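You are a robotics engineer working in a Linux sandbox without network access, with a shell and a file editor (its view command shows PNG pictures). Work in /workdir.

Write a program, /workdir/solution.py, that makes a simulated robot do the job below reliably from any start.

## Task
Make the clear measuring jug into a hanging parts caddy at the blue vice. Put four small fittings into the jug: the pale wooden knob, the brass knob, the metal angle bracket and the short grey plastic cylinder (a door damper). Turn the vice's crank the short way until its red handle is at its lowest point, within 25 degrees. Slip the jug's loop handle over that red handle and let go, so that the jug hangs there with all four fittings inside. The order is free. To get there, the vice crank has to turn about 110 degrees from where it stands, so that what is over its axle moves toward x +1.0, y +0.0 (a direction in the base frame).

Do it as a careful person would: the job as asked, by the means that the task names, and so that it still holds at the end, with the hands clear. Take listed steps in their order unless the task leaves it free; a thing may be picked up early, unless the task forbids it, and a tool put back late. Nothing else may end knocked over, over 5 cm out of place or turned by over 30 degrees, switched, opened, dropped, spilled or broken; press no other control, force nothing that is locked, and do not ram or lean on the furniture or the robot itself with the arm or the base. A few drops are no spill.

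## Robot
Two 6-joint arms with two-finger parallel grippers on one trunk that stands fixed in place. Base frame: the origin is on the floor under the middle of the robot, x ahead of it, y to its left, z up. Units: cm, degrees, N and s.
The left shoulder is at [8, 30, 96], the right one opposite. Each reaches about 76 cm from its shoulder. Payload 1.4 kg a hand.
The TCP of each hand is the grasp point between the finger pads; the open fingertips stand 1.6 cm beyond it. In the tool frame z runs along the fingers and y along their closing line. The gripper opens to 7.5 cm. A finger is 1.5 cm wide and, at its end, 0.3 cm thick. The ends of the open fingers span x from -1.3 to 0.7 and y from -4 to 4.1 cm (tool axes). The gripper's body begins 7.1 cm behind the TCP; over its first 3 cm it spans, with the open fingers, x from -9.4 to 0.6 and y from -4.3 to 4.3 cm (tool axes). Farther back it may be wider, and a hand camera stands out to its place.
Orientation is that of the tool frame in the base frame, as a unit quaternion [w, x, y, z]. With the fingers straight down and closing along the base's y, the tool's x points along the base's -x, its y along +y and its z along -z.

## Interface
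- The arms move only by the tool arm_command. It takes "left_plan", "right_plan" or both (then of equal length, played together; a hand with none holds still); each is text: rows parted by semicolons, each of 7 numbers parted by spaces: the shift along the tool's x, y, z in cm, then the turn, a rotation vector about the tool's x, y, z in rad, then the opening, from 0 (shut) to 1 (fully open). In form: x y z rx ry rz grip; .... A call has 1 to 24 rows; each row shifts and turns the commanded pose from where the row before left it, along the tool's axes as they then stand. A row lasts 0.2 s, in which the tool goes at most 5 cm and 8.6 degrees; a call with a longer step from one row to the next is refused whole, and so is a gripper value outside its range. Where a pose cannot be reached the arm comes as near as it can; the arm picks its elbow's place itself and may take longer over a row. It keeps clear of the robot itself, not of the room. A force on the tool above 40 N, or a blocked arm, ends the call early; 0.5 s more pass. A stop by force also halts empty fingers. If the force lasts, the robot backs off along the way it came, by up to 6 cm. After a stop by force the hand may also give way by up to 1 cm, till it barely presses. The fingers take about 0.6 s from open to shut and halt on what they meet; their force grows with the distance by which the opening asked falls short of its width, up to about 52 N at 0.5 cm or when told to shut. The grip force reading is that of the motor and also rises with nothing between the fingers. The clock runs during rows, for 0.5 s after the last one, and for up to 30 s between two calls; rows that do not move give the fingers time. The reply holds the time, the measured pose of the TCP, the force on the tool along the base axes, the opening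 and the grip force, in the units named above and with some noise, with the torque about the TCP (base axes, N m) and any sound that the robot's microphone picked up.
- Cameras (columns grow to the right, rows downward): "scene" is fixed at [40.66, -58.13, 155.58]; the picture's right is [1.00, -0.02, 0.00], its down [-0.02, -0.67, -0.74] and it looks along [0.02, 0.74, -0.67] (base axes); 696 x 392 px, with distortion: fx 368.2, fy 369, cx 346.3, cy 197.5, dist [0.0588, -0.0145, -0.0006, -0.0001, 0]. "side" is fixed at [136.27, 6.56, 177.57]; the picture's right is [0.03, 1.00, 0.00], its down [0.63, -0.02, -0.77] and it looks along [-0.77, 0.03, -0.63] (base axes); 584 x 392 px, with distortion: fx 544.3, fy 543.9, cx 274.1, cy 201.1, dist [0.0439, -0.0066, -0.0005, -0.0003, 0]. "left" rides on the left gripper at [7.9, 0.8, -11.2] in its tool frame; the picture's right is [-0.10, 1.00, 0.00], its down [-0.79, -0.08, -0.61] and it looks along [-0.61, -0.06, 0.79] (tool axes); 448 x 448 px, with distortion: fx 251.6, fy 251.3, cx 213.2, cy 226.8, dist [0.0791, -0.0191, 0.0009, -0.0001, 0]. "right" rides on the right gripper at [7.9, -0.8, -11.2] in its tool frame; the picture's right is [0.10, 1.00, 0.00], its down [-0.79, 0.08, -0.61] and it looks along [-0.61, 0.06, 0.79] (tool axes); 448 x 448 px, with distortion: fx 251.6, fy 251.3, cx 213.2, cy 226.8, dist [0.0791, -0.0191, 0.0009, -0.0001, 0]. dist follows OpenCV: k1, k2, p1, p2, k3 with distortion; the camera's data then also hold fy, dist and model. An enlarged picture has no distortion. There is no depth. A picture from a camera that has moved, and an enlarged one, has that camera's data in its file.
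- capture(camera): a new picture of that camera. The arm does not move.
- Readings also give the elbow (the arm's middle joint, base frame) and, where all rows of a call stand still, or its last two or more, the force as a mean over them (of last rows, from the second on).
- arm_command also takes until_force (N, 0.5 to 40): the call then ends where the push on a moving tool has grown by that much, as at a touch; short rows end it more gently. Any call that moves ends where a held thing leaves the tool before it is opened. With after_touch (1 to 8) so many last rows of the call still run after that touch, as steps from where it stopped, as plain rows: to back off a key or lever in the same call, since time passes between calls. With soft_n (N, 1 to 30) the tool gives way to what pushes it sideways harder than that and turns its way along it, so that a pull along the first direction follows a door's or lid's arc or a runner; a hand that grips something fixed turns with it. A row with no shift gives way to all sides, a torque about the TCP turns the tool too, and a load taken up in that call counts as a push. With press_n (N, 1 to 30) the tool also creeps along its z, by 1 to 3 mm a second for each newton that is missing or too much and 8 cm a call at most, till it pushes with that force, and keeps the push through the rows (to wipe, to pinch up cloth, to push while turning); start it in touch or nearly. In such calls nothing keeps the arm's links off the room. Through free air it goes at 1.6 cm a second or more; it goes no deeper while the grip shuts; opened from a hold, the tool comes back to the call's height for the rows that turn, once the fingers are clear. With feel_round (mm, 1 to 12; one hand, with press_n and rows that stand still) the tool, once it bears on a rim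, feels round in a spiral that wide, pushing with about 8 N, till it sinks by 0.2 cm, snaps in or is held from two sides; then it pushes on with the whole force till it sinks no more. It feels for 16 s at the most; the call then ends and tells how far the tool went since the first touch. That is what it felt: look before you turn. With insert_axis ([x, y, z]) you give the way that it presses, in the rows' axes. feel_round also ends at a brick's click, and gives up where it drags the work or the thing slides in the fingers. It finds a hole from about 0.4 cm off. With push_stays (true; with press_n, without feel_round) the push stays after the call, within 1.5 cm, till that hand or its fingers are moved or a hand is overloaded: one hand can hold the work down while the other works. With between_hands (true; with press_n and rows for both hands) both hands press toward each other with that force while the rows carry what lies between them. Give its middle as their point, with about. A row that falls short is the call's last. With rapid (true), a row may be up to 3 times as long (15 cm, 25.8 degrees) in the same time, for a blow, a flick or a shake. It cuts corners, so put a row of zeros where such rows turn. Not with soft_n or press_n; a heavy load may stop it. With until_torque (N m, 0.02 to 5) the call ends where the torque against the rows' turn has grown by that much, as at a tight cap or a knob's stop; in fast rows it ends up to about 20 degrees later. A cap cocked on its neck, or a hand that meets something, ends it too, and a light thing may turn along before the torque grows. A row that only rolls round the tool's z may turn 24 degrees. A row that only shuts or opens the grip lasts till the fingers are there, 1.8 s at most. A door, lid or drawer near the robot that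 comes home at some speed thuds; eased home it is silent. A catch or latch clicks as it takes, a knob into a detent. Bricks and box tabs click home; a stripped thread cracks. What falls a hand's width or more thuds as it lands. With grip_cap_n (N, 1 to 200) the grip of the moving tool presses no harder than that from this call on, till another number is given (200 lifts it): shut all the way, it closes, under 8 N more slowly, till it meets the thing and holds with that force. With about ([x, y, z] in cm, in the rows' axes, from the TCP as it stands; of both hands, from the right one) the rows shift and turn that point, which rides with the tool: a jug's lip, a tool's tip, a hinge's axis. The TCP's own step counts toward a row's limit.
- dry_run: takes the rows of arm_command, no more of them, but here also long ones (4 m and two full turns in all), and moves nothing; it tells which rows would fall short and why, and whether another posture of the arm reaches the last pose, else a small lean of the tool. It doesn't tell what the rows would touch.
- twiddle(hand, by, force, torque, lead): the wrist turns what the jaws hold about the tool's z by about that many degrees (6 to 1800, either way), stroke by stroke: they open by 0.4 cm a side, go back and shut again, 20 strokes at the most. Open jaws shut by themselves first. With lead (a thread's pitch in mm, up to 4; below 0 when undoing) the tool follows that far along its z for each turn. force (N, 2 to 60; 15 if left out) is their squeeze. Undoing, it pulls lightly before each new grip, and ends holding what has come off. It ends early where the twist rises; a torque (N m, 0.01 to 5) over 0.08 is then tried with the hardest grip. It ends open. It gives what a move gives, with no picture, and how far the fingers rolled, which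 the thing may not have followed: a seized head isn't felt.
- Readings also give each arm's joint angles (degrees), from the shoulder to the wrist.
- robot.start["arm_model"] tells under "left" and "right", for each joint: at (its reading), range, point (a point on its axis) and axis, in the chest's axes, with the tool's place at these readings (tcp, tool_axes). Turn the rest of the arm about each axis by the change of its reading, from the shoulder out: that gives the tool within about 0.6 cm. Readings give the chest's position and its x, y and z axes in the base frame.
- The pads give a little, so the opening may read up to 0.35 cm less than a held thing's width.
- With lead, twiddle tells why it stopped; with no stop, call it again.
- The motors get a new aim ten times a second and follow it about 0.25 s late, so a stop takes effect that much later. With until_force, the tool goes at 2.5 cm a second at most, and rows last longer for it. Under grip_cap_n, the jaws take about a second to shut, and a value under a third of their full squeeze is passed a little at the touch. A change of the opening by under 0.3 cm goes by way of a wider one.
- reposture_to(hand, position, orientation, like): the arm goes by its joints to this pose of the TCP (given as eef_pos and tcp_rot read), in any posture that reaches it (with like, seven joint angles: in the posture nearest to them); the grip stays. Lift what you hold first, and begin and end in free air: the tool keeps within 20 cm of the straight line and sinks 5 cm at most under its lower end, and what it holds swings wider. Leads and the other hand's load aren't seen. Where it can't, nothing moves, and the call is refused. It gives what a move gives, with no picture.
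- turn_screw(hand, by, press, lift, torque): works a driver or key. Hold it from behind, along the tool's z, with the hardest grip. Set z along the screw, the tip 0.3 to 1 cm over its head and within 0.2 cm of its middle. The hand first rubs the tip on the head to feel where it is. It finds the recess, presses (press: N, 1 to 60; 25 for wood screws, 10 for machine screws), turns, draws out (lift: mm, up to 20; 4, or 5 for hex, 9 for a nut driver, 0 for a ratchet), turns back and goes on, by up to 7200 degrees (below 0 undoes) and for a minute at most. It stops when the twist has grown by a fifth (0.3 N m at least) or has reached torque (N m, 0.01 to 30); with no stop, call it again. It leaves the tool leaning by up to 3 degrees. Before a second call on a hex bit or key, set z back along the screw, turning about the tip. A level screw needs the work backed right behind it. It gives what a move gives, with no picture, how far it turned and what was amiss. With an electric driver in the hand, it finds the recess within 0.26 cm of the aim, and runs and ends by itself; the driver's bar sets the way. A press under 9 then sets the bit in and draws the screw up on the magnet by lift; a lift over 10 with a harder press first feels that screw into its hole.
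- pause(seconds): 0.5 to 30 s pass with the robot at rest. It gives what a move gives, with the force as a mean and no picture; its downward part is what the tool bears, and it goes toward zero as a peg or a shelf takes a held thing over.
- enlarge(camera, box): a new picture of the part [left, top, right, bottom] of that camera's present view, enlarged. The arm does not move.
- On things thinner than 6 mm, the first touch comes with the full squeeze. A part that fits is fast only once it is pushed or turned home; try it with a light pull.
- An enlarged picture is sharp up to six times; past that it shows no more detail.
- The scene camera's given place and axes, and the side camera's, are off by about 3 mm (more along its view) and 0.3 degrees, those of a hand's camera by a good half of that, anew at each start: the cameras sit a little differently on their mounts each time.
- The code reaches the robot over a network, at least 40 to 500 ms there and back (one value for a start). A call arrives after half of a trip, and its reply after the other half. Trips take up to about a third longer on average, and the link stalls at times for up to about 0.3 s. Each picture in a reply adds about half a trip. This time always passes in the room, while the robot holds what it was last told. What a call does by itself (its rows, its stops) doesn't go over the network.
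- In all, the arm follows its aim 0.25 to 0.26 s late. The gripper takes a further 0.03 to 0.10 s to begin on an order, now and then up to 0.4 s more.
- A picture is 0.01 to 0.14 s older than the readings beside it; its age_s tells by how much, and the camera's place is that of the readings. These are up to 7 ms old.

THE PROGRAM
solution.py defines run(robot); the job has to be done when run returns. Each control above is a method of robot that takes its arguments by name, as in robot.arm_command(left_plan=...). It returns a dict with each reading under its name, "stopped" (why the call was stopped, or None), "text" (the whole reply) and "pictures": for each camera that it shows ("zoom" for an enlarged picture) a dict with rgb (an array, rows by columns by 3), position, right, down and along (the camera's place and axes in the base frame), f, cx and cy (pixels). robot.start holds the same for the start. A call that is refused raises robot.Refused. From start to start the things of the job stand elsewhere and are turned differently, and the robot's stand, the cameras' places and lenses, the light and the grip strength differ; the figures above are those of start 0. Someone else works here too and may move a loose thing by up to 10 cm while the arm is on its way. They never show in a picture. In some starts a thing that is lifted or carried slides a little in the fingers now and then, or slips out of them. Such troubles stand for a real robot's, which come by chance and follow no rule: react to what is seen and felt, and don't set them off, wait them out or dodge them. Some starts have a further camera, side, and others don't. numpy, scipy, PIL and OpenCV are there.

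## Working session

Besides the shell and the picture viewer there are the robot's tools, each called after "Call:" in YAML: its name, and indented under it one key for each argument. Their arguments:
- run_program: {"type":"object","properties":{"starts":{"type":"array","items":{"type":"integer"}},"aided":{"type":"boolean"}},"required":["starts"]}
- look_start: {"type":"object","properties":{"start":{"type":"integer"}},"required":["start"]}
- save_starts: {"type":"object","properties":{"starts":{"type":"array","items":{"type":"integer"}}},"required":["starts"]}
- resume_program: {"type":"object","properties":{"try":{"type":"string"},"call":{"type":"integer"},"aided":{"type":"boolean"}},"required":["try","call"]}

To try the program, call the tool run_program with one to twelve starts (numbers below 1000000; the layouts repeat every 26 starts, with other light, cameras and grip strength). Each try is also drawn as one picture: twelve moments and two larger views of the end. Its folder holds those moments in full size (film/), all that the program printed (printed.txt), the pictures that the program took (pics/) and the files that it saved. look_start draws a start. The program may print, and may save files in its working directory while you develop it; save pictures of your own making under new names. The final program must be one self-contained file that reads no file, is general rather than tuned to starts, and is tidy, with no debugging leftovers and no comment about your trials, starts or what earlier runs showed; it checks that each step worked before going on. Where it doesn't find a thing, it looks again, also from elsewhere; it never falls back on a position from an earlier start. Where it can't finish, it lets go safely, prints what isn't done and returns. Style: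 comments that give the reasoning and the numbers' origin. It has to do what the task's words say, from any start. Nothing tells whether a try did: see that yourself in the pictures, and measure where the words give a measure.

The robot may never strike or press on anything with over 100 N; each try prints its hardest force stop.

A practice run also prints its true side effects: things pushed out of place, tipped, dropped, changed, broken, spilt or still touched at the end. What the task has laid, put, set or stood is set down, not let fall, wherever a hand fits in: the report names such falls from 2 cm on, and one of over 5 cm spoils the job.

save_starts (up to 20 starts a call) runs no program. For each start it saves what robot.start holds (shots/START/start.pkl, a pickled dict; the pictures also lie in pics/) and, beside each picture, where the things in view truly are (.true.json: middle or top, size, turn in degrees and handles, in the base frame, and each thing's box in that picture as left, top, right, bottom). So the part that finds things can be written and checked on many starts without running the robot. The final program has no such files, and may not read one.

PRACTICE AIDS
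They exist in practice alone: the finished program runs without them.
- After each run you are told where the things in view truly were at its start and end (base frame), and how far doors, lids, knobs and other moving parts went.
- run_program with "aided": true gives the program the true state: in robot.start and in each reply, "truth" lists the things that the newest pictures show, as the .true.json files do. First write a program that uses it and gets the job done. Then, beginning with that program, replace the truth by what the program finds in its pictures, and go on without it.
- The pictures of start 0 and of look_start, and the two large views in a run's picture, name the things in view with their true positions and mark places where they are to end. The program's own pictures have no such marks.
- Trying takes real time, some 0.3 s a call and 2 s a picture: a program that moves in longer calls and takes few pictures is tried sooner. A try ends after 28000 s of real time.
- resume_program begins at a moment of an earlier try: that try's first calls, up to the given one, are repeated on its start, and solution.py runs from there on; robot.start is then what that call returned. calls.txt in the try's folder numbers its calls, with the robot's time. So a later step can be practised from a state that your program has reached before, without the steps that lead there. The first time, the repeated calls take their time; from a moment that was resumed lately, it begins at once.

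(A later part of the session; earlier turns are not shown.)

View /workdir/v/a.png

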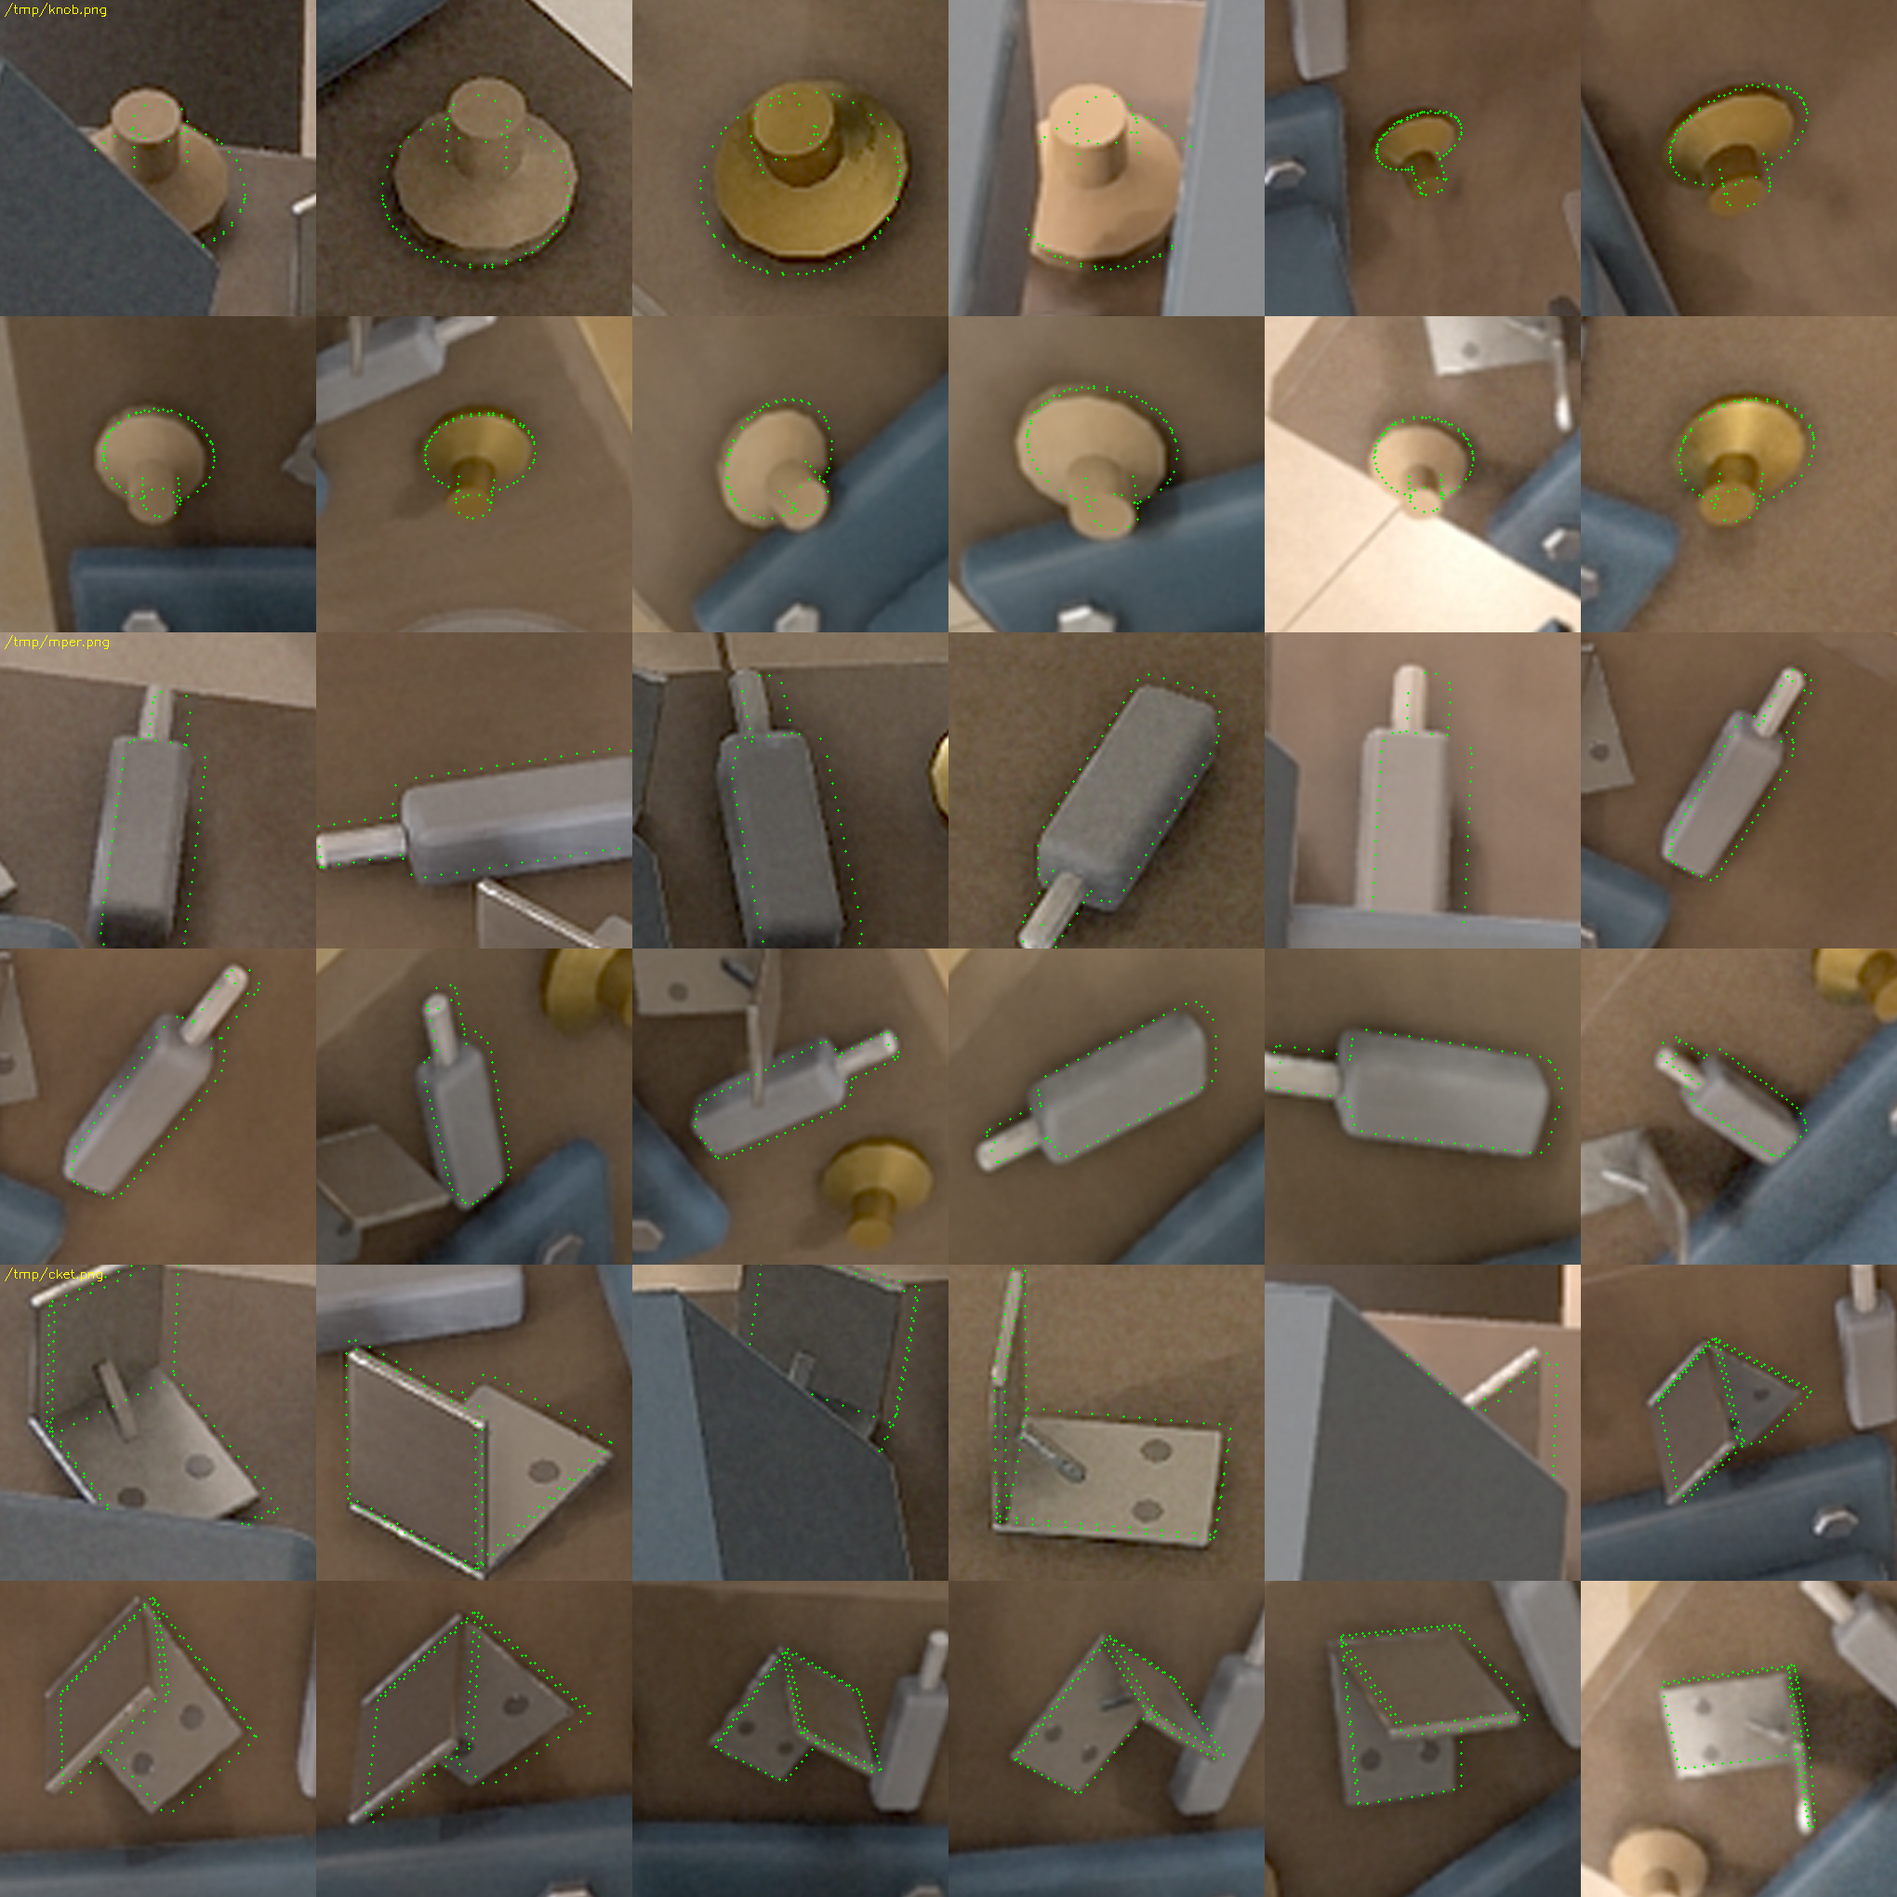

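```bash
cd /workdir && ls -la . dev runs && cat dev/kin.py dev/mot.py
```

```text
.:
total 48
drwxr-xr-x  8 agent agent 4096 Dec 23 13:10 .
drwxr-xr-x 22 root  root  4096 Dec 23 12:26 ..
drwxr-xr-x  2 agent agent 4096 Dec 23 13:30 dev
-rw-r--r--  1 agent agent  855 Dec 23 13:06 mont.py
drwxr-xr-x  2 agent agent 4096 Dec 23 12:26 pics
drwxr-xr-x  9 agent agent 4096 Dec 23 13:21 runs
drwxr-xr-x 42 agent agent 4096 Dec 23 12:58 shots
-rw-r--r--  1 agent agent 6737 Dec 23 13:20 solution.py
drwxr-xr-x  3 agent agent 4096 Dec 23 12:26 start0
-rw-r--r--  1 agent agent  882 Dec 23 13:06 summ.py
drwxr-xr-x  2 agent agent 4096 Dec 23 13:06 v

dev:
total 304916
drwxr-xr-x 2 agent agent      4096 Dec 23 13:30 .
drwxr-xr-x 8 agent agent      4096 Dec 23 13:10 ..
-rw-r--r-- 1 agent agent      1131 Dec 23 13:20 e1.py
-rw-r--r-- 1 agent agent      7057 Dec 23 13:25 geo.py
-rw-r--r-- 1 agent agent      2492 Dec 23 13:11 kin.py
-rw-r--r-- 1 agent agent      3114 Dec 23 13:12 mot.py
-rw-r--r-- 1 agent agent       894 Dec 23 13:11 t1.py
-rw-r--r-- 1 agent agent       708 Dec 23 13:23 t2.py
-rw-r--r-- 1 agent agent      2388 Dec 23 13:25 t3.py
-rw-r--r-- 1 agent agent      1314 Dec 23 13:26 t4.py
-rw-r--r-- 1 agent agent      1577 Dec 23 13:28 t5.py
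-rw-r--r-- 1 agent agent      2541 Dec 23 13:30 t6.py
-rw-r--r-- 1 agent agent  71558944 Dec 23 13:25 vp.pkl
-rw-r--r-- 1 agent agent 240611675 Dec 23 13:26 vp2.pkl
-rw-r--r-- 1 agent agent      1872 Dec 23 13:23 vz.py

runs:
total 36
drwxr-xr-x 9 agent agent 4096 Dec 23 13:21 .
drwxr-xr-x 8 agent agent 4096 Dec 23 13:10 ..
drwxr-xr-x 4 agent agent 4096 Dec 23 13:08 003_start17
drwxr-xr-x 4 agent agent 4096 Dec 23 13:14 004_start17
drwxr-xr-x 4 agent agent 4096 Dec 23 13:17 005_start9
drwxr-xr-x 4 agent agent 4096 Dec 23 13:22 006_start10
drwxr-xr-x 4 agent agent 4096 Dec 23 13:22 006_start16
drwxr-xr-x 4 agent agent 4096 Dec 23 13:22 006_start4
drwxr-xr-x 4 agent agent 4096 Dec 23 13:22 006_start7
import math
import numpy as np
from scipy.spatial.transform import Rotation as Rot

def unit(v):
    v=np.asarray(v,float); return v/np.linalg.norm(v)
def rotv(v):
    return Rot.from_rotvec(v).as_matrix()
def logr(R):
    return Rot.from_matrix(R).as_rotvec()
def rx(a):
    c,s=math.cos(math.radians(a)),math.sin(math.radians(a)); return np.array([[1,0,0],[0,c,-s],[0,s,c]])
def ry(a):
    c,s=math.cos(math.radians(a)),math.sin(math.radians(a)); return np.array([[c,0,s],[0,1,0],[-s,0,c]])
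def rz(a):
    c,s=math.cos(math.radians(a)),math.sin(math.radians(a)); return np.array([[c,-s,0],[s,c,0],[0,0,1]])
def pose(R,p):
    T=np.eye(4);T[:3,:3]=R;T[:3,3]=p;return T
def inv(T):
    return pose(T[:3,:3].T,-T[:3,:3].T@T[:3,3])
def app(T,P):
    return np.asarray(P)@T[:3,:3].T+T[:3,3]
def quatm(q):
    return Rot.from_quat([q[1],q[2],q[3],q[0]]).as_matrix()
def ang(Ra,Rb):
    return math.degrees(np.linalg.norm(logr(Ra.T@Rb)))
DOWN=np.diag([-1.,1,-1])
LO=np.array([-148,-88,2,-88,2,-118.]);HI=np.array([173,118,175,88,178,118.])
L1=26.4;L2=math.hypot(24.5,6.0);A2=math.degrees(math.atan2(6,24.5));L3=7.4
WT=np.array([4.4,0,16.62])
def frames(q,sg):
    # sg=+1 left, -1 right
    T1=pose(rz(-sg*q[0]),[6,30*sg,96])
    T2=T1@pose(ry(q[1]),[2,0,0])
    T3=T2@pose(ry(q[2]-90),[0,0,L1])
    T4=T3@pose(ry(q[3]-90),[24.5,0,6])
    T5=T4@pose(rx(sg*(q[4]-90)),[0,0,-L3])
    T6=T5@pose(rz(sg*q[5])@DOWN,[0,0,0])
    return [T1,T2,T3,T4,T5,T6,T6@pose(np.eye(3),WT)]
def fk(q,sg): return frames(q,sg)[-1]
def ik(T,sg):
    R=T[:3,:3];W=T[:3,3]-R@WT-[6,30*sg,96]
    az=math.degrees(math.atan2(W[1],W[0]))
    Rl=rz(-az)@R;z=Rl[:,2]
    side=math.degrees(math.asin(np.clip(z[1],-1,1)))
    ph=math.degrees(math.atan2(z[0],z[2]))
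    if ph<-60: ph+=360
    r=math.hypot(W[0],W[1])-2-L3*math.sin(math.radians(ph));h=W[2]-L3*math.cos(math.radians(ph))
    D=math.hypot(r,h);c=(D*D-L1*L1-L2*L2)/(2*L1*L2)
    if abs(c)>1: return None
    e=math.acos(c)
    q2=math.degrees(math.atan2(r,h)-math.atan2(L2*math.sin(e),L1+L2*c))
    q3=math.degrees(e)+A2
    q4=ph-q2-q3
    M=(ry(ph-180)@rx(side)).T@Rl@DOWN
    roll=math.degrees(math.atan2(M[1,0],M[0,0]))
    return np.array([-sg*az,q2,q3,q4,90+sg*side,sg*roll])
def margin(T,sg):
    q=ik(T,sg)
    if q is None: return -99
    lo=LO.copy();lo[2]=A2+5
    return min((q-lo).min(),(HI-q).min())
def aim(az,tilt,roll=0):
    """fingers tilted by tilt from straight down toward azimuth az, rolled about z"""
    return rz(az)@ry(-tilt)@DOWN@rz(roll)
import pickle
np.set_printoptions(precision=2,suppress=True,linewidth=170)
SG={'left':1,'right':-1}
class Bot:
    def __init__(s,robot):
        s.r=robot;s.last=robot.start;s.log=[];s.truth=robot.start.get('truth')
        s.cmd={h:s.meas(h) for h in SG};s.g={h:1.0 for h in SG}
        s.cams={c:{k:v for k,v in p.items() if k!='rgb'} for c,p in robot.start['pictures'].items()}
    def meas(s,h): return pose(quatm(s.last[h+'_tcp_rot']),s.last[h+'_eef_pos'])
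    def q(s,h): return np.array(s.last[h+'_joint angles'])[[0,1,3,4,5,6]]
    def note(s,r,tag=''):
        if 'left_eef_pos' in r: s.last=r
        if r.get('truth'): s.truth=r['truth']
        s.log.append(dict(tag=tag,cmd={h:s.cmd[h].copy() for h in SG},r={k:v for k,v in r.items() if k!='pictures'},last={k:v for k,v in s.last.items() if k!='pictures'},pics=r.get('pictures')))
        return r
    def save(s,name='log.pkl'): pickle.dump(s.log,open(name,'wb'))
    def send(s,h,Ts,g=None,**kw):
        if g is not None: s.g[h]=g
        for i in range(0,len(Ts),24):
            rows=[];c=s.cmd[h]
            for T in Ts[i:i+24]:
                D=inv(c)@T;rows.append(' '.join(f'{v:.5f}' for v in [*D[:3,3],*logr(D[:3,:3]),s.g[h]]));c=T
            s.cmd[h]=c
            r=s.note(s.r.arm_command(**{h+'_plan':';'.join(rows)},**kw),'move')
            if r['stopped']:
                print('STOP',r['stopped']);return r
        return r
    def line(s,A,B,step=3,turn=7):
        w=logr(A[:3,:3].T@B[:3,:3]);n=max(1,int(math.ceil(max(np.linalg.norm(B[:3,3]-A[:3,3])/step,math.degrees(np.linalg.norm(w))/turn))))
        return [pose(A[:3,:3]@rotv(w*k/n),A[:3,3]+(B[:3,3]-A[:3,3])*k/n) for k in range(1,n+1)]
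    def jline(s,h,A,B,step=3,turn=7):
        qa,qb=ik(A,SG[h]),ik(B,SG[h]);n=1
        while True:
            Ts=[fk(qa+(qb-qa)*k/n,SG[h]) for k in range(n+1)]
            if all(np.linalg.norm(a[:3,3]-b[:3,3])<=step and ang(a[:3,:3],b[:3,:3])<=turn for a,b in zip(Ts,Ts[1:])): return Ts[1:]
            n+=1
    def go(s,h,T,g=None,step=3,turn=7,joint=False,**kw):
        if margin(T,SG[h])<0: print('UNREACHABLE',h,T[:3,3],ik(T,SG[h]))
        Ts=s.jline(h,s.cmd[h],T,step,turn) if joint else s.line(s.cmd[h],T,step,turn)
        return s.send(h,Ts,g,**kw)
    def grip(s,h,g,**kw): return s.send(h,[s.cmd[h]]*2,g,**kw)
    def err(s,h):
        M=s.meas(h);C=s.cmd[h]
        return f"pos {M[:3,3]} err {M[:3,3]-C[:3,3]} rot {np.degrees(logr(M[:3,:3]@C[:3,:3].T))} F {s.last[h+'_contact_force']} M {s.last[h+'_moment']} open {s.last[h+'_opening']} gf {s.last[h+'_grasp_force']}"
    def zoom(s,cam,P,half,tag=''):
        p=s.cams[cam];d=np.array(P)-p['position'];z=d@p['along']
        c=np.array([p['cx']+p['f']*(d@p['right'])/z,p['cy']+p['f']*(d@p['down'])/z]);k=half*p['f']/z
        try: return s.note(s.r.enlarge(camera=cam,box=[int(c[0]-k),int(c[1]-k),int(c[0]+k),int(c[1]+k)]),'zoom '+cam+' '+tag)
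        except s.r.Refused as e: print('refused',e)
    def cap(s,cam,tag=''):
        return s.note(s.r.capture(camera=cam),'cap '+cam+' '+tag)
    def thing(s,name,k=0): return [t for t in s.truth if t['name']==name][k]
```

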